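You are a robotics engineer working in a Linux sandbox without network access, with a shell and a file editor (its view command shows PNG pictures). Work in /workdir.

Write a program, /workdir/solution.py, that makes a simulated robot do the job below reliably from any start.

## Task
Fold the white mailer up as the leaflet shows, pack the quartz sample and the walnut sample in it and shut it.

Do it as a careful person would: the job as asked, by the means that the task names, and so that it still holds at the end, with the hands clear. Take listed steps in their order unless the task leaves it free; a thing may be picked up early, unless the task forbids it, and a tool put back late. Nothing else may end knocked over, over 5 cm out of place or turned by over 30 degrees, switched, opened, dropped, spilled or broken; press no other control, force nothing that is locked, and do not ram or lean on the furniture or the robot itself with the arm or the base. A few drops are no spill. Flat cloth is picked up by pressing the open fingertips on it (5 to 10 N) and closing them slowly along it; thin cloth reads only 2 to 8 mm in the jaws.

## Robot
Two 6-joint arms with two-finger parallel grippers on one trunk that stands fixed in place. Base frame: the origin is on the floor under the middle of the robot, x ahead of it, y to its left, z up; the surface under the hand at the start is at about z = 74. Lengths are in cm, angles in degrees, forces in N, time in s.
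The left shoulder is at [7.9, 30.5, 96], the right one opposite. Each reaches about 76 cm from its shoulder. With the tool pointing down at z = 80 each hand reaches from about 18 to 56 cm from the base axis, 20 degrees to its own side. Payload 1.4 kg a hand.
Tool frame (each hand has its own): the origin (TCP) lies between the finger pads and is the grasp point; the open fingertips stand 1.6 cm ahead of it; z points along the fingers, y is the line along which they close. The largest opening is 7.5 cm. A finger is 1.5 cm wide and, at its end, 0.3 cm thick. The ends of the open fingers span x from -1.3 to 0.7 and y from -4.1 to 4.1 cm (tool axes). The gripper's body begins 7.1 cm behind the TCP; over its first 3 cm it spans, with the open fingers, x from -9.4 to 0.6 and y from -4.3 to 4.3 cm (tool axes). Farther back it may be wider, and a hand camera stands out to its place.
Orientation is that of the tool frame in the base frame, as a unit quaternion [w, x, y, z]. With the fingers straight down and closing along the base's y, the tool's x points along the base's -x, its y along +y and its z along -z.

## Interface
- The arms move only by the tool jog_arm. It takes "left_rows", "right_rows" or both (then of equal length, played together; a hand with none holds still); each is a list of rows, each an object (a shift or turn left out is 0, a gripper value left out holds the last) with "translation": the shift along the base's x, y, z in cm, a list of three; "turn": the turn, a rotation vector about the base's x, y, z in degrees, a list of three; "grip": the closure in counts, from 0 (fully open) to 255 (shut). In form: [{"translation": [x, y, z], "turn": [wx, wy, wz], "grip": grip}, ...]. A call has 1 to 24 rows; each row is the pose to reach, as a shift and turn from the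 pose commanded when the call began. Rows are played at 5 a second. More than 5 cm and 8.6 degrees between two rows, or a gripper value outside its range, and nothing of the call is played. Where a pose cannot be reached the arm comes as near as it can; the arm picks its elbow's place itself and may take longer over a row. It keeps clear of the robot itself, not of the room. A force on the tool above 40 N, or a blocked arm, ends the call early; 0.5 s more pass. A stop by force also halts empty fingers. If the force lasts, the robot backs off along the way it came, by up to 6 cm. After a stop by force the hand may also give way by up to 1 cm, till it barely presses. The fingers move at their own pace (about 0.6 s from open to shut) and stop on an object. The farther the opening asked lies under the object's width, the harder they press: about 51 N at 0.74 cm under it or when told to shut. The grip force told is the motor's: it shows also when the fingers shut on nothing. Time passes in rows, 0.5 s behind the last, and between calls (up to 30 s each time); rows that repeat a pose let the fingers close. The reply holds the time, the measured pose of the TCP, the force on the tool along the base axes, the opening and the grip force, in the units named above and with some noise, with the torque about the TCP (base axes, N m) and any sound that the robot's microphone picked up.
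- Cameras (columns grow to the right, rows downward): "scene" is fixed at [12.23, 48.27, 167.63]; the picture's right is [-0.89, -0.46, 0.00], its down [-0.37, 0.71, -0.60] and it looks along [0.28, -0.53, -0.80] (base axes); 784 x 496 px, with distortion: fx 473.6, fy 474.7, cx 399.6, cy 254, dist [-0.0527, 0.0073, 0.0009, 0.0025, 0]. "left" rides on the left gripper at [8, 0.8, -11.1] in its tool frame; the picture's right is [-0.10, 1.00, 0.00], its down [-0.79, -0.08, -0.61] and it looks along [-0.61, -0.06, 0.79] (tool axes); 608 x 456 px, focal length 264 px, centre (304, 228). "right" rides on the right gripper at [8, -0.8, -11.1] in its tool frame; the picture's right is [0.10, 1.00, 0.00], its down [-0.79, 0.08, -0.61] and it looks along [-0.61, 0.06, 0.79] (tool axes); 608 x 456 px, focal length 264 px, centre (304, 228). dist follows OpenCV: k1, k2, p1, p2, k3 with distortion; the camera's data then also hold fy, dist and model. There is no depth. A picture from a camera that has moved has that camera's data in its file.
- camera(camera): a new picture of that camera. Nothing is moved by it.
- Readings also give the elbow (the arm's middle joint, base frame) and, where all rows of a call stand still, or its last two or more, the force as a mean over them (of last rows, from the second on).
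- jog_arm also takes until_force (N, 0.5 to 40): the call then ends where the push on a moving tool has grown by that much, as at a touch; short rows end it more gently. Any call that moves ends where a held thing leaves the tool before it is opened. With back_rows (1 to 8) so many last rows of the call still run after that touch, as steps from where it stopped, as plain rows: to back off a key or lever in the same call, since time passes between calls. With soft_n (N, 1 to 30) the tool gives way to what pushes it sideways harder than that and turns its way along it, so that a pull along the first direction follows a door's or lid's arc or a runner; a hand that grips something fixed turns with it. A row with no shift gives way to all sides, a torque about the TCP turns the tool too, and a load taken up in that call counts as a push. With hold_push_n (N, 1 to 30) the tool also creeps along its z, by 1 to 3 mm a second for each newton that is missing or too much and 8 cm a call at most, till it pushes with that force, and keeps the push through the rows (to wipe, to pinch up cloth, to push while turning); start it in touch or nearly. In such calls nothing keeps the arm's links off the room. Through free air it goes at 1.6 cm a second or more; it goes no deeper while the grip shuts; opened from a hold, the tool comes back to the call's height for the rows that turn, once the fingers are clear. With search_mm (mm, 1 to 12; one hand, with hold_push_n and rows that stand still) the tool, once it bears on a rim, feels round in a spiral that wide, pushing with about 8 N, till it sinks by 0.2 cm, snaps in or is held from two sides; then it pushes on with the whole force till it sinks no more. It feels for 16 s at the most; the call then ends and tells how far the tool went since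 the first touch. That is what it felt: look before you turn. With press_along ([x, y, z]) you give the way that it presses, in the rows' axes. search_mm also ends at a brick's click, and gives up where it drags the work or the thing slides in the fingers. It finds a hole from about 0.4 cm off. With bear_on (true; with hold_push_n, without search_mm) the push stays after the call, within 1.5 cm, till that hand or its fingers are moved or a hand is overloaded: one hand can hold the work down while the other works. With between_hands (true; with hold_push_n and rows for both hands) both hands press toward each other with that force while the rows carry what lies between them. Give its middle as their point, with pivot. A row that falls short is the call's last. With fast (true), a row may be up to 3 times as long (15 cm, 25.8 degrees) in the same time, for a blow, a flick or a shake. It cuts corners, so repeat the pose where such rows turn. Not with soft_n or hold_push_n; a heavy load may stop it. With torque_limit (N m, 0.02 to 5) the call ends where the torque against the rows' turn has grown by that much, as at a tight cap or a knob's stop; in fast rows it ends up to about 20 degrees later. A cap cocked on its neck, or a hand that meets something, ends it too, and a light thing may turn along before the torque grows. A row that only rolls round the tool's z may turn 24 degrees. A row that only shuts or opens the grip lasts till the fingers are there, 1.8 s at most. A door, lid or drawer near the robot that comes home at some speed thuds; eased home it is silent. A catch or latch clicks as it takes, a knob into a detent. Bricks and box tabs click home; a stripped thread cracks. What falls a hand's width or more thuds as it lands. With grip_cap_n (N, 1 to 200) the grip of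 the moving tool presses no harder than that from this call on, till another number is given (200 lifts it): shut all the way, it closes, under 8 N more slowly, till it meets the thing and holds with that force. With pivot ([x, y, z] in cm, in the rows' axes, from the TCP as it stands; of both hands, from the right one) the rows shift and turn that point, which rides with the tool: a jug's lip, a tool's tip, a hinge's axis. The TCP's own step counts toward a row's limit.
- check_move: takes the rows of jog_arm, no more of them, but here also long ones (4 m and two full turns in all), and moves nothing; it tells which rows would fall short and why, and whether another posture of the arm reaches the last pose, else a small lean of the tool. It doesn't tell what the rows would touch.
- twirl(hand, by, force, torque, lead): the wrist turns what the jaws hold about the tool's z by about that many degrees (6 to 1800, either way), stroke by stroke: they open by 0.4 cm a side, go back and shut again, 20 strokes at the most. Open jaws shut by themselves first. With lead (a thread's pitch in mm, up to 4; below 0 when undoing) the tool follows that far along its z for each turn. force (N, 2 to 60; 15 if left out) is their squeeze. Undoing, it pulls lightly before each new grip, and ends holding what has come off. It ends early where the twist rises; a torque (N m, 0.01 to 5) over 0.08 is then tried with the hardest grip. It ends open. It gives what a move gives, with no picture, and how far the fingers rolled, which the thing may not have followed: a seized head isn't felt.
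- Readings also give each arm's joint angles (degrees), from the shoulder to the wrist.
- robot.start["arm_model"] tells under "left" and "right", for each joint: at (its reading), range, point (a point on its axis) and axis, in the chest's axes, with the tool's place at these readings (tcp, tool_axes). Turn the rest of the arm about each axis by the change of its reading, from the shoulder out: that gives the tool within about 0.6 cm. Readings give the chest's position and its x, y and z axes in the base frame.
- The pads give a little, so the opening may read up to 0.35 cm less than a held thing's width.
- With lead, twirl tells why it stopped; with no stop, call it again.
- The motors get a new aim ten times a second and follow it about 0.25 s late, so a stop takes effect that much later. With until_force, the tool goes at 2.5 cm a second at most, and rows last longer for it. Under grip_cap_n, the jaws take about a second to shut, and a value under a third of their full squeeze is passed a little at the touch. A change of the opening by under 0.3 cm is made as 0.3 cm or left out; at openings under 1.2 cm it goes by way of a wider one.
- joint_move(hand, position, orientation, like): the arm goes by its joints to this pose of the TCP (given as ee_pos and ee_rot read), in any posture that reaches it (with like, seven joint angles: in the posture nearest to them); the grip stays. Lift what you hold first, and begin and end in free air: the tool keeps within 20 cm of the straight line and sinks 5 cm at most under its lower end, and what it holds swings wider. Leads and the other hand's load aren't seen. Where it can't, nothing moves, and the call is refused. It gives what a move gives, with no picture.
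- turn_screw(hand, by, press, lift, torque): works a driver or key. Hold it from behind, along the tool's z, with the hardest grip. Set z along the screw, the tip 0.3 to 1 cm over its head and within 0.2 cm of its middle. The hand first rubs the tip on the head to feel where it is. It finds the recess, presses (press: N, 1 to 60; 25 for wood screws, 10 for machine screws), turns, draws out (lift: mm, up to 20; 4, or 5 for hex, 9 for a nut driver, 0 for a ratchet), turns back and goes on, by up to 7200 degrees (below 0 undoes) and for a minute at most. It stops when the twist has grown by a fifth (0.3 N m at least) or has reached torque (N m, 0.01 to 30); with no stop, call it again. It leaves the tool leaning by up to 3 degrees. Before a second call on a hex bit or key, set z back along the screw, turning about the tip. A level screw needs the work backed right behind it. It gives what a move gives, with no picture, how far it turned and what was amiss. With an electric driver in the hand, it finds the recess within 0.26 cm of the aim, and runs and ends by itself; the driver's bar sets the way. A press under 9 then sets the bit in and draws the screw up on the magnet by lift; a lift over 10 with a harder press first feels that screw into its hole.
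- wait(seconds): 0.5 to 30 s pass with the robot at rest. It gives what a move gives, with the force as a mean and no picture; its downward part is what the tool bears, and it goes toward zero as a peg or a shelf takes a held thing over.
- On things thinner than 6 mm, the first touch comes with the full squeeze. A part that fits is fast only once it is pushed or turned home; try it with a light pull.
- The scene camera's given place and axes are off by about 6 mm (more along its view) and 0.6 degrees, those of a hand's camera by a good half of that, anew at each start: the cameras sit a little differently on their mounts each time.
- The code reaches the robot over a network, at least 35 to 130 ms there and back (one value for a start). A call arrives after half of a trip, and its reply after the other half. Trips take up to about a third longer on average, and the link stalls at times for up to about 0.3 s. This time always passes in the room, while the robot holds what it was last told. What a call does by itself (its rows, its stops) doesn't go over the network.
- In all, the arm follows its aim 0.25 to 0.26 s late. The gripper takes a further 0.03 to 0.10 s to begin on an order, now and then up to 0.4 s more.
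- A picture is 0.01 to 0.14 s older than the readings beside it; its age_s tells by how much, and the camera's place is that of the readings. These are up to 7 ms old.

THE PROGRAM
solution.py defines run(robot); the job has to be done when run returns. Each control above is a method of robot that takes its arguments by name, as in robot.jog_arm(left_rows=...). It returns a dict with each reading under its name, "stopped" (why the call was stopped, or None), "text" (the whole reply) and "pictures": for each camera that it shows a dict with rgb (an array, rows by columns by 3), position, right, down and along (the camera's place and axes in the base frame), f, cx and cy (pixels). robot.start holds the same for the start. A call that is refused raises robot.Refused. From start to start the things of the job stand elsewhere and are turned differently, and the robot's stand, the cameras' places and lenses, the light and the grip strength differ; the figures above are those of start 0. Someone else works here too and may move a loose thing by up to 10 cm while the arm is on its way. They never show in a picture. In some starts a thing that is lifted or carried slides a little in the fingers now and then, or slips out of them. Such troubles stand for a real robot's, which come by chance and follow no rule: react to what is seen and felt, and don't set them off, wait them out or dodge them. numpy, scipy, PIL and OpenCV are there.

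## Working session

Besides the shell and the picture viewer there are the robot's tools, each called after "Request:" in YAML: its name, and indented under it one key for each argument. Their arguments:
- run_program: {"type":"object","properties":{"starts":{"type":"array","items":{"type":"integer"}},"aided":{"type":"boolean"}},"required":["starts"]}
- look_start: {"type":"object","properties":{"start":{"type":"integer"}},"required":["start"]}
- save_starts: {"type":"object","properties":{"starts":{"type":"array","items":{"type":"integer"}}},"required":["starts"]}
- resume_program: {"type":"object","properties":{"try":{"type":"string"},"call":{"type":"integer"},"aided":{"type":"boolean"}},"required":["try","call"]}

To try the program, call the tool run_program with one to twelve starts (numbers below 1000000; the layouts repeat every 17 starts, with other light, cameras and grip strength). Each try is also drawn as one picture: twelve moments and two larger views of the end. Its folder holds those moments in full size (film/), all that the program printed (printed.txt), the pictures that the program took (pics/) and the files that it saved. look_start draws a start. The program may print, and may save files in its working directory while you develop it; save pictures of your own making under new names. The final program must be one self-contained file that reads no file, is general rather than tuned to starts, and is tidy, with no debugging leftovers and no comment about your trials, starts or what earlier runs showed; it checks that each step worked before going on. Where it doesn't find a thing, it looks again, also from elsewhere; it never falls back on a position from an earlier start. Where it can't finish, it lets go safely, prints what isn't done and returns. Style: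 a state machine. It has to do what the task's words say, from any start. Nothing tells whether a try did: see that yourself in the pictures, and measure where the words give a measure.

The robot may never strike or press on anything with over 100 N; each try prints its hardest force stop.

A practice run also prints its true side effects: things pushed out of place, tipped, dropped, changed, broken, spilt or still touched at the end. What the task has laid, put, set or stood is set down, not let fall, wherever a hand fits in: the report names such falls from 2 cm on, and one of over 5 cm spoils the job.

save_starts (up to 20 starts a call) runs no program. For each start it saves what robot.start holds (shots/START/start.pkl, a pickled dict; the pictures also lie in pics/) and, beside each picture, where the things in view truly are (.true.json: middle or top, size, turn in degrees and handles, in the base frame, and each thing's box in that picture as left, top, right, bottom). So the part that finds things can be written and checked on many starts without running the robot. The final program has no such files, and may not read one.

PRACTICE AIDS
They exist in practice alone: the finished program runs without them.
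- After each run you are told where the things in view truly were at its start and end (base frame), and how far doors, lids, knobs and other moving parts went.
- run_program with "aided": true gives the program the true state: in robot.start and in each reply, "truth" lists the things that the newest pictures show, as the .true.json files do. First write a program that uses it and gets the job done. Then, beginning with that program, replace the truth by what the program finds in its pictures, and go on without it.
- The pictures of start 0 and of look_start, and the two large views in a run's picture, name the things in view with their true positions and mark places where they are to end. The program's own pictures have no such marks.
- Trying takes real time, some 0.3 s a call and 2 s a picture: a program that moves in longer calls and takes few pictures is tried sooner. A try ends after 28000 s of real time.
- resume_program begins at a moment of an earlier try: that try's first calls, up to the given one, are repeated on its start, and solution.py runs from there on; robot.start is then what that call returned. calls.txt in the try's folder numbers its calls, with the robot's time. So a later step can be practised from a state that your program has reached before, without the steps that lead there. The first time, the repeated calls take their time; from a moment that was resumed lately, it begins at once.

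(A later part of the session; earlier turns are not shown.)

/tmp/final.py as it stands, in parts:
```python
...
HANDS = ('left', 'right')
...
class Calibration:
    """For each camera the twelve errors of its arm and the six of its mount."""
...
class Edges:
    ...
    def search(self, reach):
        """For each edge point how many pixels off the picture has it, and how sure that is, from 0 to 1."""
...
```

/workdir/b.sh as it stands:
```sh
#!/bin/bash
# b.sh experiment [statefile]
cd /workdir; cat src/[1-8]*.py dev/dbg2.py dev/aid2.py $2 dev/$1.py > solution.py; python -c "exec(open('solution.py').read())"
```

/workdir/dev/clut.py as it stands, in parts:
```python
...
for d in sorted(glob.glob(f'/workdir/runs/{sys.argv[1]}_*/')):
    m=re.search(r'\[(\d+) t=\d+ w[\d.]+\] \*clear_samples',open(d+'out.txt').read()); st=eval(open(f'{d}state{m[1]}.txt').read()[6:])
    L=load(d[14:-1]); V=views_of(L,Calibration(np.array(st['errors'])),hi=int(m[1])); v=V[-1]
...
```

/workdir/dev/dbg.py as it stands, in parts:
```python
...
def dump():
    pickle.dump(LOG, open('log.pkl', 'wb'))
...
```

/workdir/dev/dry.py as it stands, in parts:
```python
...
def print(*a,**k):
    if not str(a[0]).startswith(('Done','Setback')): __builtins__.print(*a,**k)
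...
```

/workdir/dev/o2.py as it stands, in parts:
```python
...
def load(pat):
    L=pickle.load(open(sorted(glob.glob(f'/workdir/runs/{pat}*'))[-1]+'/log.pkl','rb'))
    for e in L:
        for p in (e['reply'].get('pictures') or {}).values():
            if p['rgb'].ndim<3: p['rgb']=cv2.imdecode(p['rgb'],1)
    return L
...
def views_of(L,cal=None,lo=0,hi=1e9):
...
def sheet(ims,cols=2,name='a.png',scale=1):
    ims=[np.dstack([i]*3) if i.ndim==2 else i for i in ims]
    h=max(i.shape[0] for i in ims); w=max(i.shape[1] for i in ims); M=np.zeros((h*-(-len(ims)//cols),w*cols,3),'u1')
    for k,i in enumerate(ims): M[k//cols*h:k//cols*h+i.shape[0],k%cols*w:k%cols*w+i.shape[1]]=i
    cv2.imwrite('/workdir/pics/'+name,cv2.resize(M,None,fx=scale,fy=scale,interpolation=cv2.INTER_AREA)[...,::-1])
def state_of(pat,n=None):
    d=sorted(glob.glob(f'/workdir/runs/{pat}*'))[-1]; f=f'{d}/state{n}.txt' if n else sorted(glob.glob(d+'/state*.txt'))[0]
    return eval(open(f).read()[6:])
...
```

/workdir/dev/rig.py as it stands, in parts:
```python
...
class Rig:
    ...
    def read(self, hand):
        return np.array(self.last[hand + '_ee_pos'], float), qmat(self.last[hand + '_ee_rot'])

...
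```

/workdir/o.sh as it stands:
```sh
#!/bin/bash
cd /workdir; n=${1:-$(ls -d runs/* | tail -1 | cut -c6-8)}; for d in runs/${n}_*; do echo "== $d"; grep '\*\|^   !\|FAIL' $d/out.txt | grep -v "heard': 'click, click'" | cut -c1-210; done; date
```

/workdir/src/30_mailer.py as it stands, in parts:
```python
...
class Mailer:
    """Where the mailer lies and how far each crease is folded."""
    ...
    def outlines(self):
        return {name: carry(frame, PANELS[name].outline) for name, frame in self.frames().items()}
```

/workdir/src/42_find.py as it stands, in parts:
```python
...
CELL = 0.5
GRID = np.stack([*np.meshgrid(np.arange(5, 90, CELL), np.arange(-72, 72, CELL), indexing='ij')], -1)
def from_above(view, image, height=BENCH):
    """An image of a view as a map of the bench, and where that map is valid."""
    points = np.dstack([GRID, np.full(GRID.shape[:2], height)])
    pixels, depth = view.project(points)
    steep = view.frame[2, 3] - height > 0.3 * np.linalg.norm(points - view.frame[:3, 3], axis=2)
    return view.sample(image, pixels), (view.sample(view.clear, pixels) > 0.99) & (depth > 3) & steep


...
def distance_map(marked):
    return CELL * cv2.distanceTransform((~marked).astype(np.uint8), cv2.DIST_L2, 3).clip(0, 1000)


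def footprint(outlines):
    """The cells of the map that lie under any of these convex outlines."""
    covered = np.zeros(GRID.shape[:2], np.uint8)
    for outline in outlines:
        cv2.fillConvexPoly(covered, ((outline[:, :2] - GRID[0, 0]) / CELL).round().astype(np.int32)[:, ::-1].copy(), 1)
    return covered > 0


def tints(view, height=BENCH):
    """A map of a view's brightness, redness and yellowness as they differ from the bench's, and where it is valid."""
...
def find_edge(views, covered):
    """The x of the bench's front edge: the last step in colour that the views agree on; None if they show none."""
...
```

View /workdir/pics/packed068.png

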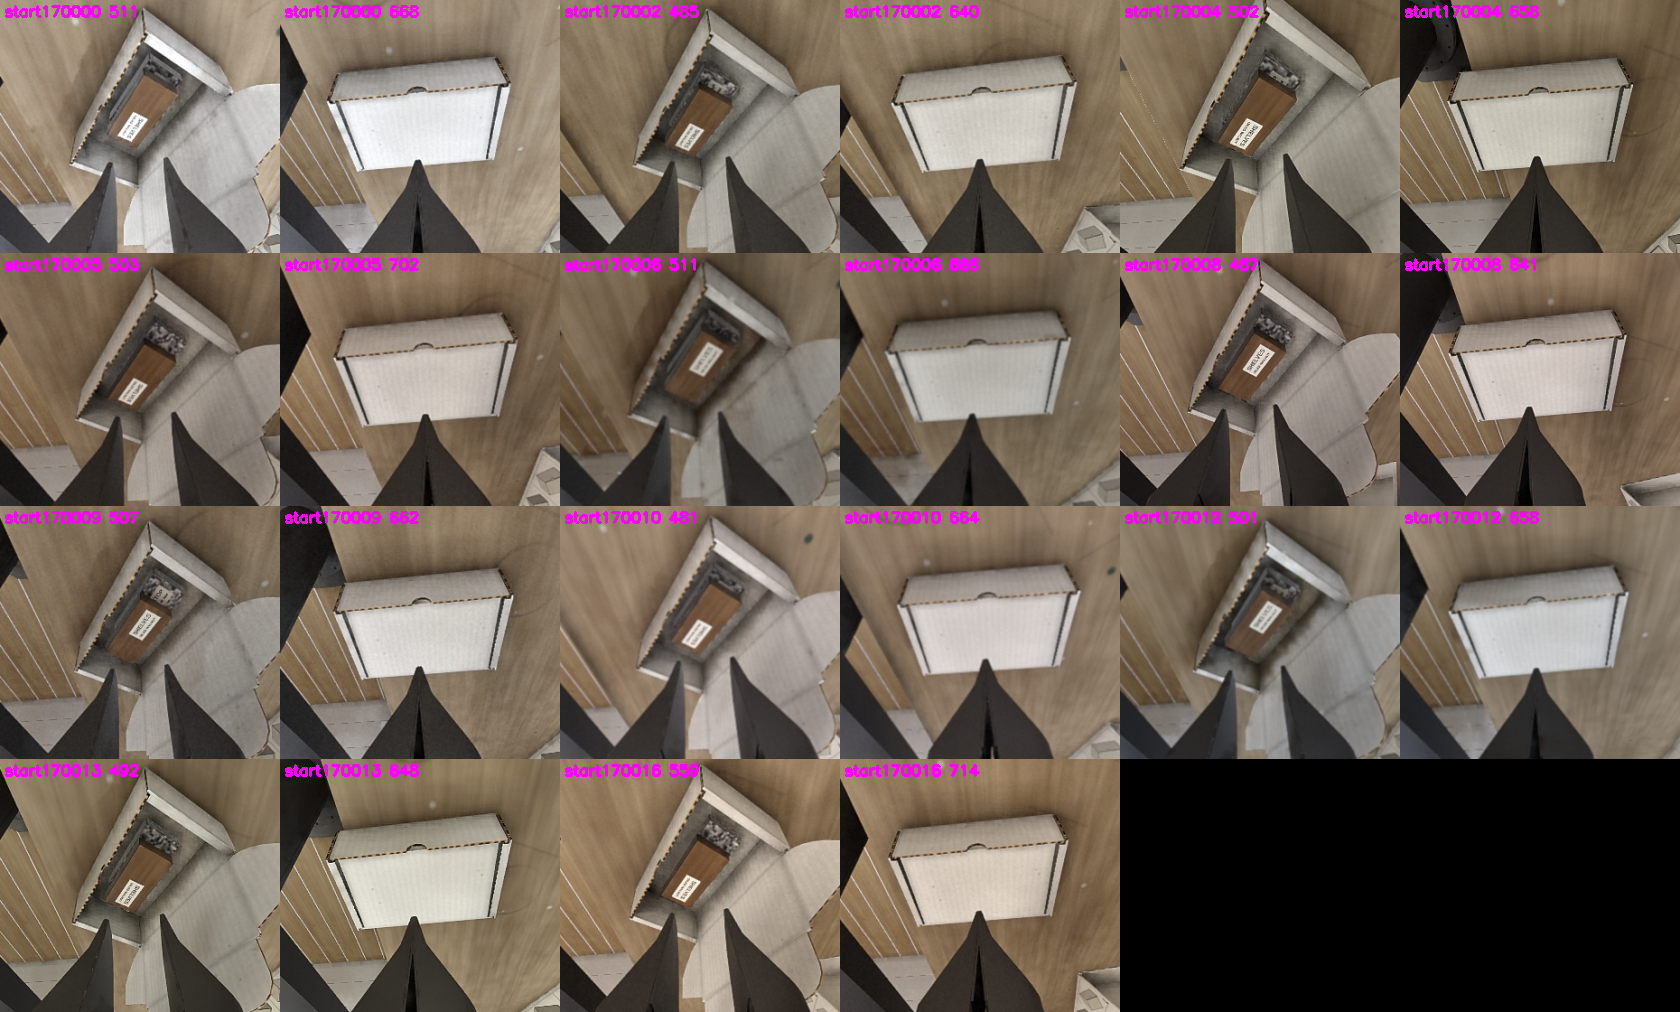

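```bash
cd /workdir; cat dev/c18.py; cat dev/aid2.py; cat src/20_arm.py
```

```text
HIDE = True
def main(robot):
    J = make(robot, Job); trace = J.trace; count = [0]
    def things():
        T = robot.truth; B = inverse(true_mailer(T).frame)
        return ' '.join(f"{n[0]}{T[n + ' sample']['centre'][:2]} in{carry(B, T[n + ' sample']['centre']).round(1)} t{T[n + ' sample']['tilt']}" for n in ('quartz', 'walnut') if n + ' sample' in T)
    def t(tag, hands=HANDS):
        if tag.startswith('STATE'):
            show(J.rig, '*' + tag[6:]); J.save()
            if tag[6:] == 'fold_wings': out('*', things())
            if tag[6:] == globals().get('UNTIL'): raise RuntimeError('until')
            return
        if tag.startswith('SETBACK'):
            import traceback, sys; out('*', [f'{t.name}:{t.lineno}' for t in traceback.extract_tb(sys.exc_info()[2])][1:])
            trace('*' + tag, hands); count[0] += 1
            if count[0] >= globals().get('MAXSB', 3): raise RuntimeError('stop')
            return
        trace(tag, hands)
        if tag == 'seen' and 'white mailer' in robot.fresh:
            m, T = J.fit.mailer, true_mailer(robot.truth)
            bad = {short(n): round(a - T.angles[n]) for n, a in m.angles.items() if abs(a - T.angles[n]) > 6 and not (n[-1] in '+-' and n[:4] != 'wing' and abs(T.angles[n] - 90) < 12) and not ('ear' in n and T.angles[n] < 0)}
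            d = (m.centre - T.centre)[:2]
            if bad or np.abs(d).max() > .6 or abs(wrap(m.yaw - T.yaw)) > 2 or J.fit.share() < .55: out(f'* [{robot.n}] misfit {d.round(1)} {wrap(m.yaw - T.yaw):.0f} {bad} share {J.fit.share():.2f}')
        if tag in ('down', 'taken') and hands != HANDS or tag[:4] == 'felt': out('*   ', tag, things())
    J.trace = t
    if 'hook' in globals(): hook(J)
    J.run(globals().get('FROM', 'explore')); J.rig.wait(10); J.peek('*end'); out('*', things())
class Aid:
    fit = None
    def trace(s, tag, hands=HANDS):
        if tag == 'seen':
            m = s.fit.mailer; out(f"      seen {m.centre.round(1)} y{m.yaw:.1f} t{math.degrees(math.acos(min(1, m.frame[2, 2]))):.0f} " + ' '.join(f'{short(n)}={a:.0f}' for n, a in m.angles.items() if abs(a) > 1.5 and not (HIDE and n[:3] not in ('lid', 'tuc', 'win') and abs(a - 90) < 4.5)), f'({s.fit.share():.2f} of {len(s.fit.sure)})'); hands = ()
        show(s.rig, tag, hands)
    def snapshot(s):
        if s.mailer is None: return None
        return dict(errors=s.rig.calibration.errors.round(3).tolist(), frame=s.mailer.frame.round(5).tolist(), angles={k: round(float(a), 1) for k, a in s.mailer.angles.items()}, edge=s.edge, packed=list(s.packed), locked=list(s.locked), command={h: c.round(5).tolist() for h, c in s.rig.command.items()}, target={h: c.round(5).tolist() for h, c in s.rig.target.items()}, holding=list(s.holding), jaws={h: float(j) for h, j in s.rig.jaws.items()}, samples={k: f.round(4).tolist() for k, f in s.samples.items()}, clutter=[(k, int(np.flatnonzero(r)[0]), int(np.flatnonzero(r)[-1])) for k, r in enumerate(s.clutter == 0) if r.any()])
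    def save(s):
        out('SAVE', s.rig.robot.n); open(f'state{s.rig.robot.n}.txt', 'w').write('STATE=' + repr(s.snapshot()) + '\n')
    def restore(s):
        s.rig.calibration = Calibration(np.array(STATE['errors'])); s.mailer = Mailer(np.array(STATE['frame']), STATE['angles']); s.edge = STATE['edge']; s.packed = list(STATE["packed"]); s.locked = set(STATE['locked']); s.holding.update(STATE.get('holding', ()))
        s.rig.command = {h: np.array(c) for h, c in STATE['command'].items()}; s.rig.target = {h: np.array(c) for h, c in STATE['target'].items()}; s.rig.jaws = STATE['jaws']; s.samples = {k: np.array(f) for k, f in STATE['samples'].items()}
        m = np.zeros(GRID.shape[:2], bool)
        for k, a, b in STATE['clutter']: m[k, a:b + 1] = True
        s.clutter = distance_map(m)
    def peek(s, tag, cameras=('left', 'right')):
        for c in cameras: s.rig.robot.camera(camera=c)
        s.trace(tag)
def make(robot, *bases):
    P = robot.start.setdefault('pictures', {})
    for c in CAMERAS:
        if c not in P: P[c] = robot.camera(camera=c)['pictures'][c]
    J = type('J', (Aid, *bases), {})(robot); robot.job = J
    if 'STATE' in globals(): J.restore()
    return J
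def run(robot):
    def guarded(spy):
        try: main(spy)
        except Exception as e:
            import traceback; out('FAIL', repr(e), [f'{t.name}:{t.lineno}' for t in traceback.extract_tb(e.__traceback__)][2:])
        for c in CAMERAS: spy.camera(camera=c)
    dev_run(robot, guarded)
# ------------------------------------------------------------------ the arms

HANDS = ('left', 'right')
OWN_SIDE = {'left': 1, 'right': -1}
SHOULDER = {hand: pose((6, 30 * side, 96)) for hand, side in OWN_SIDE.items()}
ROBOT_DECK = (np.array([-20, -45, 81.0]), np.array([15.7, 45, 86.0]))
LINKS = np.array([(0, 0, 0), (2.0, 0, 0), (0, 0, 26.4), (0, 0, 25.23), (0, 0, 7.4), (0, 0, 0)])
JOINT_AXES = (Z, Y, Y, Y, -X, Z)
WRIST = np.array([-4.45, 0.0, -16.6])
JOINT_LOW = np.array([-148, -88, 10, -74.2, -88, -118])
JOINT_HIGH = np.array([148, 118, 161, 101.8, 88, 118])
BENT_ELBOW = 36
TIP = np.array([0, 0, 1.6])
HOME_JOINTS = np.array([0, 27.7, 88.4, 64, 0, 0])


def other(hand):
    return HANDS[1 - HANDS.index(hand)]


def link_frames(shoulder, joints):
    """The frame of each link, and last that of the tool."""
    frames = [shoulder]
    for link, axis, angle in zip(LINKS, JOINT_AXES, joints):
        frames.append(frames[-1] @ pose(link, rotation(axis * angle)))
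    return frames[1:] + [frames[-1] @ pose(-WRIST)]


def solve_joints(shoulder, tool):
    """The joint angles for a pose of the tool; the elbow is straight where that is too far."""
    tool = inverse(shoulder) @ tool
    wrist = carry(tool, WRIST)
    yaw = math.atan2(wrist[1], wrist[0])
    axes = rotation(-Z * math.degrees(yaw)) @ tool[:3, :3]
    side = math.asin(max(-1.0, min(1.0, axes[1, 2])))
    pitch = math.atan2(axes[0, 2], axes[2, 2]) % (2 * math.pi)
    across = np.array([math.cos(pitch), 0, -math.sin(pitch)])
    roll = math.atan2(-across @ axes[:, 1], across @ axes[:, 0])
    upper, fore, last = LINKS[2:5, 2]
    out = math.hypot(wrist[0], wrist[1]) - LINKS[1, 0] - last * math.sin(pitch)
    up = wrist[2] - last * math.cos(pitch)
    bend = math.acos(max(-1.0, min(1.0, (out ** 2 + up ** 2 - upper ** 2 - fore ** 2) / (2 * upper * fore))))
    lift = math.atan2(out, up) - math.atan2(fore * math.sin(bend), upper + fore * math.cos(bend))
    return np.degrees([yaw, lift, bend, pitch - lift - bend, side, roll])


def joint_margin(joints):
    return float(min((joints - JOINT_LOW).min(), (JOINT_HIGH - joints).min()))


def sag(joints):
    """How far the arm's weight bends each joint beyond what its motor reads."""
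    upper, fore, pitch = np.radians(np.cumsum(joints[1:4]))
    wrist = 1.8 * math.sin(pitch)
    elbow = wrist + 5.2 * math.sin(fore)
    sideways = math.cos(pitch) * math.sin(math.radians(joints[4]))
    return np.array([0, 0.038 * (elbow + 8.2 * math.sin(upper)), 0.03 * elbow, 0.3 * wrist, 0.37 * sideways, 0])


def make_balls():
    """Balls that together make up an arm: link (6 is the tool), finger's side or 0, middle and radius."""
    finger = [(0, 0.15, 1.15, 0.5), (-0.1, 0.25, 0.3, 0.65), (-1.2, 0.25, 0.1, 0.55), (-0.1, 0.4, -1.0, 0.8),
              (-1.4, 0.4, -1.0, 0.7), (-2.6, 0.4, -1.2, 0.6), (-0.3, 0.6, -2.6, 1.0), (-2.1, 0.6, -2.6, 0.9),
              (-3.9, 0.6, -2.7, 0.9), (-0.6, 1.0, -4.5, 1.3), (-3.2, 1.0, -4.5, 1.3), (-5.8, 1.0, -4.6, 1.2),
              (-0.3, 1.5, -6.0, 1.4), (-3.0, 1.3, -6.3, 1.4), (-5.5, 1.3, -6.3, 1.4), (-8.0, 1.3, -6.3, 1.4)]
    balls = [(6, side, x, side * y, z, r) for side in (1, -1) for x, y, z, r in finger]
    balls += [(6, 0, x, y, -8.4, 1.6) for x in (-8, -5.6, -3.2, -0.8) for y in (-3, -1, 1, 3)]
    balls += [(6, 0, -0.5, y, -6.9, 1.3) for y in (-3, -1, 1, 3)]
    balls += [(6, 0, -4.45, 0, z, 3.2) for z in (-12, -15, -18)]
    balls += [(6, 0, x, 0, -12.5, 1.0) for x in (0, 2, 4, 6)] + [(6, 0, 8.7, 0, -12.3, 2.2)]
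    balls += [(3, 0, x, 0, z, 3.5) for x, z in ((-3, 7.4), (-6, 7.4), (0, 3.5), (-4.5, 2.5), (0, 0))]
    balls += [(2, 0, -5.5 + k * 0.8, 0, 4 * k, 4.0) for k in range(6)] + [(1, 0, 0, 0, z, 4.5) for z in range(2, 30, 5)]
    balls = np.array(balls)
    return balls[:, 0].astype(int), balls[:, 1], balls[:, 2:5], balls[:, 5]


BALL_LINK, BALL_SIDE, BALL_MIDDLE, BALL_RADIUS = make_balls()


class Arm:
    """Where an arm truly is when it reads certain joint angles.

    Its errors are the offsets of the six readings, then the shift and the turn of its shoulder. In the
    middle of its reach the readings place the tool nearly right, whatever their offsets."""

    def __init__(self, hand, errors):
        self.offsets = errors[:6]
        self.shoulder = SHOULDER[hand] @ shifted(errors[6:] + (0, 0, 0, 0.13 * OWN_SIDE[hand], -0.77, 0))
        miss = self.tool(HOME_JOINTS) - link_frames(SHOULDER[hand], HOME_JOINTS)[6]
        self.shoulder[:3, 3] += 0.09 * Z - 0.86 * (miss[:3, 3] - errors[6:9])

    def frames(self, joints):
        return link_frames(self.shoulder, joints + self.offsets + sag(joints))

    def tool(self, joints):
        return self.frames(joints)[6]

    def joints(self, tool):
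        true = solve_joints(self.shoulder, tool)
        return true - self.offsets - sag(true - self.offsets)

    def balls(self, joints, opening):
        """The middles of the arm's balls."""
        frames = np.array(self.frames(joints))[BALL_LINK]
        local = BALL_MIDDLE + np.outer(BALL_SIDE, Y) * opening / 2
        return np.einsum('nij,nj->ni', frames[:, :3, :3], local) + frames[:, :3, 3]
```

```bash
cd /workdir; printf "MAXSB=1\nUNTIL='start_back'\n" > /tmp/s.txt; ./b.sh c18 /tmp/s.txt
```

```text
(no output)
```

Request:
run_program:
  starts: [170001]
  aided: true

```text
start 170001: the program ran to its end; ended at 274 s after 134 calls; force stops 0; side effects: none; picture: runs/069_start170001/film.png
truly, at the start (base frame, cm): white mailer middle [41.5, -7.7, 74.1], turned -74.0 degrees; quartz sample middle [37.2, 21.2, 74.9], turned 24.0 degrees; white mailer inside top [41.9, -7.6, 74.3], turned -74.0 degrees; walnut sample middle [33.6, -48.5, 74.9], turned -23.0 degrees; white mailer left front ear middle [29.9, 1.5, 74.1], turned to -0.0 degrees (shut 90.0, open 0.0); white mailer left wall top middle [37.1, 8.2, 74.1], turned to 0.0 degrees (shut 90.0, open 0.0); white mailer left outer wall middle [38.0, 4.8, 74.1], turned to -0.0 degrees (shut 90.0, open 0.0); white mailer left inner wall middle [36.2, 11.5, 74.1], turned to 0.0 degrees (shut 90.0, open 0.0); white mailer right front ear middle [36.4, -21.6, 74.1], turned to -0.0 degrees (shut 90.0, open 0.0); white mailer front wall middle [33.1, -10.1, 74.1], turned to 0.0 degrees (shut 90.0, open 0.0); white mailer right wall top middle [45.9, -23.6, 74.1], turned to 0.0 degrees (shut 90.0, open 0.0); white mailer right outer wall middle [45.0, -20.2, 74.1], turned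 to -0.0 degrees (shut 90.0, open 0.0); white mailer right inner wall middle [46.9, -26.9, 74.1], turned to 0.0 degrees (shut 90.0, open 0.0); white mailer left back ear middle [46.6, 6.2, 74.1], turned to 0.0 degrees (shut 90.0, open 0.0); white mailer right back ear middle [53.1, -16.9, 74.1], turned to 0.0 degrees (shut 90.0, open 0.0); white mailer back wall middle [50.0, -5.3, 74.1], turned to -0.0 degrees (shut 90.0, open 0.0)
truly, at the end (base frame, cm): white mailer middle [32.1, 17.6, 74.2], turned -179.0 degrees; quartz sample middle [46.9, 49.9, 74.9], turned 0.0 degrees; white mailer inside top [32.1, 17.2, 74.3], turned -179.0 degrees; walnut sample middle [33.6, -48.5, 74.9], turned -23.0 degrees; white mailer front wall middle [31.9, 26.4, 74.2], turned to 0.0 degrees (shut 90.0, open 0.0); white mailer left front ear middle [43.9, 26.5, 74.2], turned to 0.0 degrees (shut 90.0, open 0.0); white mailer right front ear middle [19.9, 26.1, 74.2], turned to 0.1 degrees (shut 90.0, open 0.0); white mailer left outer wall middle [45.1, 17.9, 74.2], turned to 0.0 degrees (shut 90.0, open 0.0); white mailer right outer wall middle [19.1, 17.4, 74.2], turned to 0.0 degrees (shut 90.0, open 0.0); white mailer lid middle [32.4, 0.2, 74.1], turned to 0.0 degrees (shut 90.0, open 0.0); white mailer back wall middle [32.3, 8.8, 74.2], turned to -0.0 degrees (shut 90.0, open 0.0); white mailer left wall top middle [48.6, 18.0, 74.2], turned to 0.2 degrees (shut 90.0, open 0.0); white mailer tuck flap middle [32.6, -8.1, 74.2], turned to 0.0 degrees (shut 90.0, open 0.0); white mailer right wall top middle [15.6, 17.3, 74.2], turned to 0.1 degrees (shut 90.0, open 0.0); white mailer right lid wing middle [21.4, -0.1, 74.2], turned to 0.1 degrees (shut 90.0, open 0.0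); white mailer left lid wing middle [43.5, 0.4, 74.2], turned to 0.1 degrees (shut 90.0, open 0.0)
truly, parts that move: white mailer left front ear turns from 90 (shut) to 0 (open) degrees: -0 at the start, -0 to -0 on the way, 0 at the end; white mailer left wall top turns from 90 (shut) to 0 (open) degrees: 0 at the start, 0 to 0.2 on the way, 0.2 at the end; white mailer left outer wall turns from 90 (shut) to 0 (open) degrees: -0 at the start, -0 to -0 on the way, 0 at the end; white mailer left inner wall turns from 90 (shut) to 0 (open) degrees: 0 at the start, 0 to 0 on the way, 0 at the end; white mailer right front ear turns from 90 (shut) to 0 (open) degrees: -0 at the start, -0 to 0.1 on the way, 0.1 at the end; white mailer front wall turns from 90 (shut) to 0 (open) degrees: 0 at the start, 0 to 0 on the way, 0 at the end; white mailer right wall top turns from 90 (shut) to 0 (open) degrees: 0 at the start, 0 to 0.1 on the way, 0.1 at the end; white mailer right outer wall turns from 90 (shut) to 0 (open) degrees: -0 at the start, -0 to -0 on the way, 0 at the end
Setback while trying to take hold of the front wall: the right hand finds no clear way.
```

```bash
cd /workdir; cp keep/final_v2.py solution.py; ./o.sh; tail -30 $(ls -d runs/* | tail -1)/out.txt | cut -c1-250
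```

```text
== runs/069_start170001
[0 t=0 w0.0] *explore: [41.5, -7.7, 74.1] y-74.0 t0 
[68 t=130 w7.4] *candidate [34 -48.5] 156 0.70 edge 19.9: [41.5, -7.7, 74.1] y-74.0 t0 
[68 t=130 w7.4] *candidate [37.5 21] 24 0.79 edge 19.9: [41.5, -7.7, 74.1] y-74.0 t0 
[68 t=130 w7.4] *clear_samples: [41.5, -7.7, 74.1] y-74.0 t0 
*    taken q[37.4, 20.8] in[-28.5 3.9 0.8] t0 w[33.6, -48.5] in[37 -18.8 0.8] t0
*    down q[46.9, 49.9] in[-53.9 21.1 0.8] t0 w[33.6, -48.5] in[37 -18.8 0.8] t0
[76 t=153 w8.7] *drag_blank: [41.5, -7.7, 74.1] y-74.0 t0 
[130 t=267 w17.8] *take_front: [32.1, 17.6, 74.2] y-179.0 t0 
* ['take_front:1562', 'tip_blank:1541', 'go:1038']
[131 t=273 w18.1] *SETBACK the right hand finds no clear way: [32.1, 17.6, 74.2] y-179.0 t0  | l s[0.1 0 0.1] F[-1 -2 1] o4.0 | r s[-0.1 0.1 -0] F[1 2 2] o0.0
FAIL RuntimeError('stop') ['run:2135', 't:2241']
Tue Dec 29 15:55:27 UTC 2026
[82 t=164] seen: [41.5, -7.7, 74.1] y-74.0 t0 
[85 t=174] pressed: [41.5, -7.7, 74.2] y-74.0 t0  | l s[0.1 0.1 -0.5] F[-1 1 5] o0.0 | r s[0.1 -0.2 -0.6] F[-4 -2 13] o0.0
[86 t=178] short [array([-1.72, 1.35, -0]), array([-1.75, 0.11, -0])]: [35.0, 4.7, 74.1] y-72.0 t0  | l s[-1.7 1.4 -0.5] F[4 -4 8] o0.0 | r s[-1.7 0.1 -0.6] F[2 -3 8] o0.0
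[87 t=180] short [array([-0.481, 0.12, -0]), array([-0.124, -0.786, -0])]: [33.7, 5.8, 74.1] y-73.0 t0  | l s[-2.2 1.5 -0.5] F[3 -3 8] o0.0 | r s[-1.9 -0.7 -0.6] F[4 1 4] o0.0
[88 t=181] short [array([-0.258, 0.0434, -0]), array([0.426, -0.519, -0])]: [33.3, 5.9, 74.1] y-74.0 t0  | l s[-2.5 1.5 -0.5] F[4 -2 9] o0.0 | r s[-1.4 -1.2 -0.7] F[3 3 4] o0.0
      seen [33.3 5.9 74.2] y-74.3 t0  (0.93 of 500)
[94 t=190] seen: [33.2, 5.9, 74.2] y-74.0 t0 
[97 t=201] pressed: [33.2, 5.9, 74.2] y-74.0 t0  | l s[0 0.1 -0.4] F[-1 2 16] o0.0 | r s[0.1 -0.1 -0.5] F[0 1 5] o0.0
[98 t=204] short [array([2.88, -1.02, -0]), array([-2.34, -0.297, -0])]: [34.0, 8.2, 74.1] y-110.0 t0  | l s[2.9 -1 -0.4] F[-7 2 10] o0.0 | r s[-2.3 -0.3 -0.5] F[5 -0 9] o0.0
[99 t=206] short [array([-0.166, 0.458, -0]), array([-0.216, -0.784, -0])]: [34.7, 8.6, 74.2] y-122.0 t0  | l s[2.7 -0.6 -0.4] F[-7 2 11] o0.0 | r s[-2.6 -1.1 -0.5] F[6 -1 9] o0.0
[100 t=207] short [array([-0.232, 0.215, -0]), array([-0.232, -0.696, -0])]: [34.7, 8.6, 74.2] y-122.0 t0  | l s[2.5 -0.3 -0.4] F[-2 1 10] o0.0 | r s[-2.8 -1.8 -0.5] F[5 4 7] o0.0
[101 t=209] short [array([-0.234, 0.188, -0]), array([0.248, -0.312, -0])]: [34.7, 8.6, 74.2] y-122.0 t0  | l s[2.2 -0.2 -0.4] F[0 -1 10] o0.0 | r s[-2.5 -2.1 -0.5] F[4 3 5] o0.0
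      seen [34.8 8.5 74.2] y-121.8 t0  (0.94 of 498)
[107 t=217] seen: [34.7, 8.6, 74.2] y-122.0 t0 
[110 t=228] pressed: [34.7, 8.6, 74.2] y-122.0 t0  | l s[0.2 0 -0.4] F[-2 1 22] o0.0 | r s[-0 -0.1 -0.4] F[-1 -2 5] o0.0
[111 t=232] short [array([2.4, -0.975, -0]), array([-2.36, -0.193, -0])]: [36.2, 11.1, 74.2] y-163.0 t0  | l s[2.4 -1 -0.4] F[-6 3 9] o0.0 | r s[-2.4 -0.2 -0.5] F[6 -0 8] o0.0
[112 t=234] short [array([-0.365, 0.577, -0]), array([-0.0884, -0.715, -0])]: [37.0, 11.5, 74.2] y-172.0 t0  | l s[2 -0.4 -0.4] F[-7 2 8] o0.0 | r s[-2.4 -0.9 -0.5] F[5 2 8] o0.0
[113 t=235] short [array([-0.404, 0.289, -0]), array([-0.0275, -0.576, -0])]: [37.0, 11.5, 74.2] y-172.0 t0  | l s[1.6 -0.1 -0.4] F[2 -1 8] o0.0 | r s[-2.5 -1.5 -0.5] F[4 2 5] o0.0
      seen [37 11.4 74.2] y-172.0 t0  (0.89 of 550)
[119 t=244] seen: [37.0, 11.5, 74.2] y-172.0 t0 
[122 t=254] pressed: [37.0, 11.5, 74.2] y-172.0 t0  | l s[0.1 0 -0.4] F[-2 0 14] o0.0 | r s[0.1 -0 -0.4] F[-2 -1 11] o0.0
[123 t=257] short [array([-1.77, 1.32, -0]), array([-1.89, 1.06, -0])]: [33.4, 16.5, 74.2] y-178.0 t0  | l s[-1.8 1.3 -0.5] F[2 -2 8] o0.0 | r s[-1.9 1.1 -0.4] F[4 -5 11] o0.0
[124 t=258] short [array([-0.466, -0.0973, -0]), array([-0.012, -0.373, -0])]: [32.1, 17.6, 74.2] y-179.0 t0  | l s[-2.2 1.2 -0.5] F[3 -3 8] o0.0 | r s[-1.9 0.7 -0.4] F[5 -2 11] o0.0
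      seen [32.2 17.5 74.2] y-179.0 t0  (0.84 of 523)
[130 t=267] seen: [32.1, 17.6, 74.2] y-179.0 t0 
[130 t=267 w17.8] *take_front: [32.1, 17.6, 74.2] y-179.0 t0 
SAVE 130
* ['take_front:1562', 'tip_blank:1541', 'go:1038']
[131 t=273 w18.1] *SETBACK the right hand finds no clear way: [32.1, 17.6, 74.2] y-179.0 t0  | l s[0.1 0 0.1] F[-1 -2 1] o4.0 | r s[-0.1 0.1 -0] F[1 2 2] o0.0
FAIL RuntimeError('stop') ['run:2135', 't:2241']
```

```bash
cd /workdir; cat > /tmp/e1.py <<'E'
exec(open('/workdir/dev/o2.py').read())
L=load('069'); st=state_of('069',68); V=views_of(L,Calibration(np.array(st['errors'])),hi=68)
m=Mailer(np.array(st['frame']),st['angles']); cov=distance_map(footprint(m.outlines().values()))<1.5
W=[v for v in V if v.camera in HANDS]
print(len(W),find_edge(W,cov))
steps=[]
for view in W:
    tint, valid = tints(view)
    valid = ((valid & ~cov)[2:] & (valid & ~cov)[:-2]).reshape(len(tint) - 2, -1, 16).all(2)
    step = np.abs(np.median((tint[2:] - tint[:-2]).reshape(*valid.shape, 16, 3), 2)) @ (1, 2, 2)
    steps.append(np.where(valid, step, -1)[:, 3:-3])
S=np.hstack(steps); xs=GRID[1:-1,0,0]
for x,row in zip(xs,S):
    if 14<x<26: r=row[row>=0]; print(x,len(r),np.percentile(r,[10,30,50,70,90]).round(2) if len(r) else '')
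ims=[]
for v in W:
    im,ok=from_above(v,v.rgb); im=im.copy(); im[~ok]=0; im=cv2.resize(im[:70,40:-40],None,fx=2,fy=2,interpolation=cv2.INTER_NEAREST); im[int((18.4-5)/CELL*2+1),::6]=(0,255,0); ims.append(im[::-1,::-1])
sheet(ims,4)
E
python /tmp/e1.py
```

```text
20 19.879603495655218
14.5 21 [0 0.02 0.06 0.07 0.12]
15.0 21 [0.01 0.05 0.07 0.15 0.21]
15.5 20 [0.01 0.05 0.13 0.16 0.19]
16.0 19 [0.02 0.1 0.16 0.22 0.41]
16.5 20 [0.04 0.12 0.22 0.29 0.39]
17.0 20 [0.02 0.07 0.09 0.13 0.33]
17.5 20 [0.03 0.08 0.1 0.18 0.22]
18.0 20 [0.13 0.38 0.76 0.97 1.44]
18.5 21 [0.78 1.02 1.28 1.44 1.73]
19.0 20 [0.39 0.58 0.74 1.12 1.31]
19.5 19 [0.27 0.44 0.56 0.66 0.73]
20.0 20 [0.21 0.47 0.55 0.63 0.65]
20.5 18 [0.2 0.27 0.37 0.38 0.49]
21.0 19 [0.16 0.22 0.25 0.28 0.4]
21.5 21 [0.09 0.11 0.16 0.19 0.24]
22.0 21 [0.05 0.08 0.1 0.13 0.15]
22.5 24 [0.02 0.03 0.05 0.07 0.09]
23.0 24 [0.05 0.08 0.13 0.15 0.2]
23.5 25 [0.02 0.03 0.05 0.07 0.09]
24.0 28 [0.01 0.03 0.06 0.07 0.09]
24.5 29 [0.01 0.03 0.04 0.05 0.09]
25.0 30 [0.02 0.03 0.05 0.06 0.09]
25.5 29 [0.01 0.03 0.05 0.07 0.15]
```

View /workdir/pics/a.png

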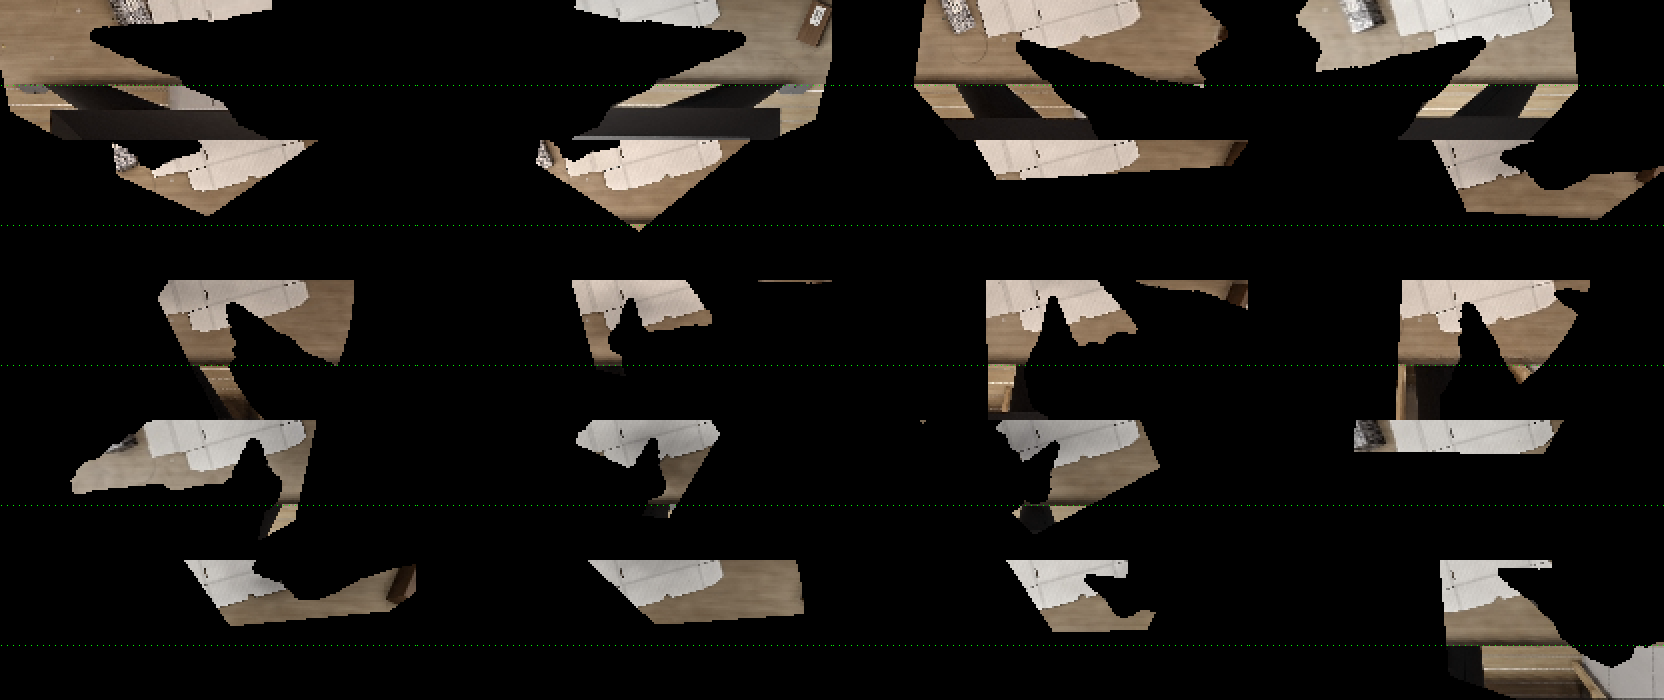

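```bash
cd /workdir; cat > dev/eset.py <<'E'
# edge profiles of all logged runs that went through explore
exec(open('/workdir/dev/o2.py').read())
import re,os
from multiprocessing import Pool
EDGE={0:23.4,1:18.4,2:18.4,3:23.4,4:33.4,5:23.4,6:23.4,7:23.4,8:28.4,9:28.4,10:18.4,11:18.4,12:23.4,13:28.4,14:18.4,15:23.4,16:23.4}
def one(d):
    try:
        m=re.search(r'\[(\d+) t=\d+ w[\d.]+\] \*clear_samples',open(d+'out.txt').read())
        if not m or int(m[1])<40 or int(m[1])>200: return None
        st=eval(open(f'{d}state{m[1]}.txt').read()[6:])
        L=pickle.load(open(d+'log.pkl','rb'))[:int(m[1])+2]
        for e in L:
            for p in (e['reply'].get('pictures') or {}).values():
                if p['rgb'].ndim<3: p['rgb']=cv2.imdecode(p['rgb'],1)
        V=views_of(L,Calibration(np.array(st['errors'])),hi=int(m[1]))
        M=Mailer(np.array(st['frame']),st['angles']); cov=distance_map(footprint(M.outlines().values()))<1.5
        steps=[]
        for view in [v for v in V if v.camera in HANDS][:20]:
            tint, valid = tints(view)
            valid = ((valid & ~cov)[2:] & (valid & ~cov)[:-2]).reshape(len(tint) - 2, -1, 16).all(2)
            step = np.abs(np.median((tint[2:] - tint[:-2]).reshape(*valid.shape, 16, 3), 2)) @ (1, 2, 2)
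            steps.append(np.where(valid, step, -1)[:, 3:-3])
        n=int(re.search(r'start(\d+)',d)[1])
        return d[14:-1],EDGE[n%17],st['edge'],np.hstack(steps)
    except Exception as e: print(d,repr(e))
D=[d for d in sorted(glob.glob('/workdir/runs/*/')) if os.path.exists(d+'log.pkl') and os.path.exists(d+'out.txt')]
with Pool(4) as p: R=[r for r in p.map(one,D) if r]
pickle.dump(R,open('/tmp/eset.pkl','wb')); print(len(R))
E
time python dev/eset.py; cat > /tmp/e2.py <<'E'
import pickle,numpy as np
R=pickle.load(open('/tmp/eset.pkl','rb')); xs=np.arange(5,90,.5)[1:-1]
for name,true,got,S in R:
    p=np.array([np.percentile(row[row >= 0], 30) if (row >= 0).sum() > 4 else 0 for row in S]); k=np.argmin(abs(xs-true))
    print(f'{name:16s} {true} {got-true:+.1f} n{(S[k]>=0).sum():3d}',' '.join(f'{int(v*100):3d}' for v in p[k-4:k+9]),'| in',int(100*p[k+9:80].max()),'out',int(100*p[(xs>16.7)&(xs<true-1.5)].max(initial=0)))
E
python /tmp/e2.py
```

```text
34
058_start19      18.4 -0.1 n 17   6   7  10  75  83   9   7   4   4   6   2   2   4 | in 5 out 0
062_start17      23.4 -0.1 n 19   4  14   6  30  22   7   2   4   3   4   2   2   3 | in 8 out 11
062_start25      28.4 -0.1 n 22   4   6   8  19  31   6   1   2   4   6   3   1   3 | in 9 out 6
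062_start30      28.4 +0.1 n 25   4   3   3  14  46  18   2   3   2   5   3   1   2 | in 7 out 6
062_start36      18.4 -0.1 n 17   7  10  13  45  44  12  19  11   8   6   6   4   6 | in 7 out 0
063_start18      18.4 -0.0 n 21   8   7   7  34  50  20  15  15  11  11   6   4   3 | in 10 out 0
063_start20      23.4 +0.1 n 18  10   8  18  12  35   8   4   2   5   3   3   2   3 | in 8 out 10
063_start22      23.4 -0.1 n 40   3   6  13  19  39   5   3   2   4   3   2   2   3 | in 6 out 6
063_start23      23.4 -0.0 n 23   3   3   9  17  28   8   1   5   3   5   1   2   4 | in 7 out 7
063_start24      23.4 -0.1 n 22   3   4   7  25  37   9   1   3   2   3   2   1   4 | in 8 out 8
063_start26      28.4 +0.1 n 22   4   6   4  12  32  12   4   3   4   3   3   1   2 | in 7 out 10
063_start28      18.4 +1.6 n 24   6   5   6  16  94  57  31  31  25  21  10   6   3 | in 11 out 0
063_start29      23.4 +0.1 n 24   7   3   5  13  40  12   5   3   5   5   2   1   3 | in 7 out 10
066_start1       18.4 +0.0 n 22   6   5  13  23  55  10   6   5   3   4   2   2   3 | in 10 out 0
066_start10      18.4 +0.0 n 16   6   5   6  27  49  16  10  13   9   8   4   3   2 | in 6 out 0
066_start1028    28.4 +0.1 n 21   5   4   7  16  30  12   2   1   4   6   4   1   3 | in 9 out 6
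066_start12      23.4 +0.1 n 26   5   4   5  20  39  12   4   3   5   4   2   2   3 | in 7 out 8
066_start13      28.4 +0.1 n 22   4   4   4  19  40  17   2   3   2   3   2   2   3 | in 9 out 8
066_start5       23.4 -0.2 n 31   2   4   9  33  32   3   3   2   3   2   1   1   3 | in 7 out 4
066_start6       23.4 +0.0 n 23   3   5   7  19  36  10   2   3   3   3   2   1   3 | in 7 out 7
066_start9       28.4 +0.2 n 28   8   8  10  13  28  17   4   2   6   4   2   1   3 | in 6 out 9
067_start205     18.4 -0.0 n 24   9  12   9  31  36  14   9   5   4   3   3   3   2 | in 8 out 0
067_start210     23.4 -0.3 n 16   3   6   6  25  29   6   2   5   3   5   1   2   4 | in 7 out 7
067_start217     28.4 +0.1 n 20   1   2   3  19  49  16   2   3   1   4   2   1   3 | in 9 out 4
067_start218     18.4 -0.2 n 26   5   8   7  41  29  11   9   5   3   4   3   4   2 | in 8 out 0
067_start219     23.4 +0.1 n 25   4   2   9  15  39  11   3   2   4   3   2   1   1 | in 9 out 7
067_start220     23.4 +0.1 n 16   5   6   7  23  48   9   3   3   4   5   4   2   1 | in 10 out 10
067_start221     23.4 +0.0 n 22   4   5   9  26  52   7   3   3   2   3   1   2   2 | in 8 out 12
067_start224     23.4 -0.1 n 17   7   8  11  26  22   6   2   4   3   4   2   2   3 | in 8 out 11
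067_start225     33.4 +0.0 n 19   2   3  11  20  29  11   3   3   2   2   1   1   3 | in 7 out 10
067_start228     23.4 +0.0 n 15   6   3   7  21  41  12   3   2   4   4   2   1   2 | in 6 out 6
067_start231     18.4 +0.0 n 25   3   6  13  20  27   9   4   8   6   7   4   2   3 | in 7 out 0
067_start6       23.4 +0.0 n 21   3   3  11  19  34   9   2   3   3   5   3   1   3 | in 7 out 8
069_start170001  18.4 +1.5 n 21  12   6   8  37 102  58  43  46  27  21  10   7   3 | in 11 out 0
real	0m12.649s
user	0m15.645s
sys	0m1.744s
```

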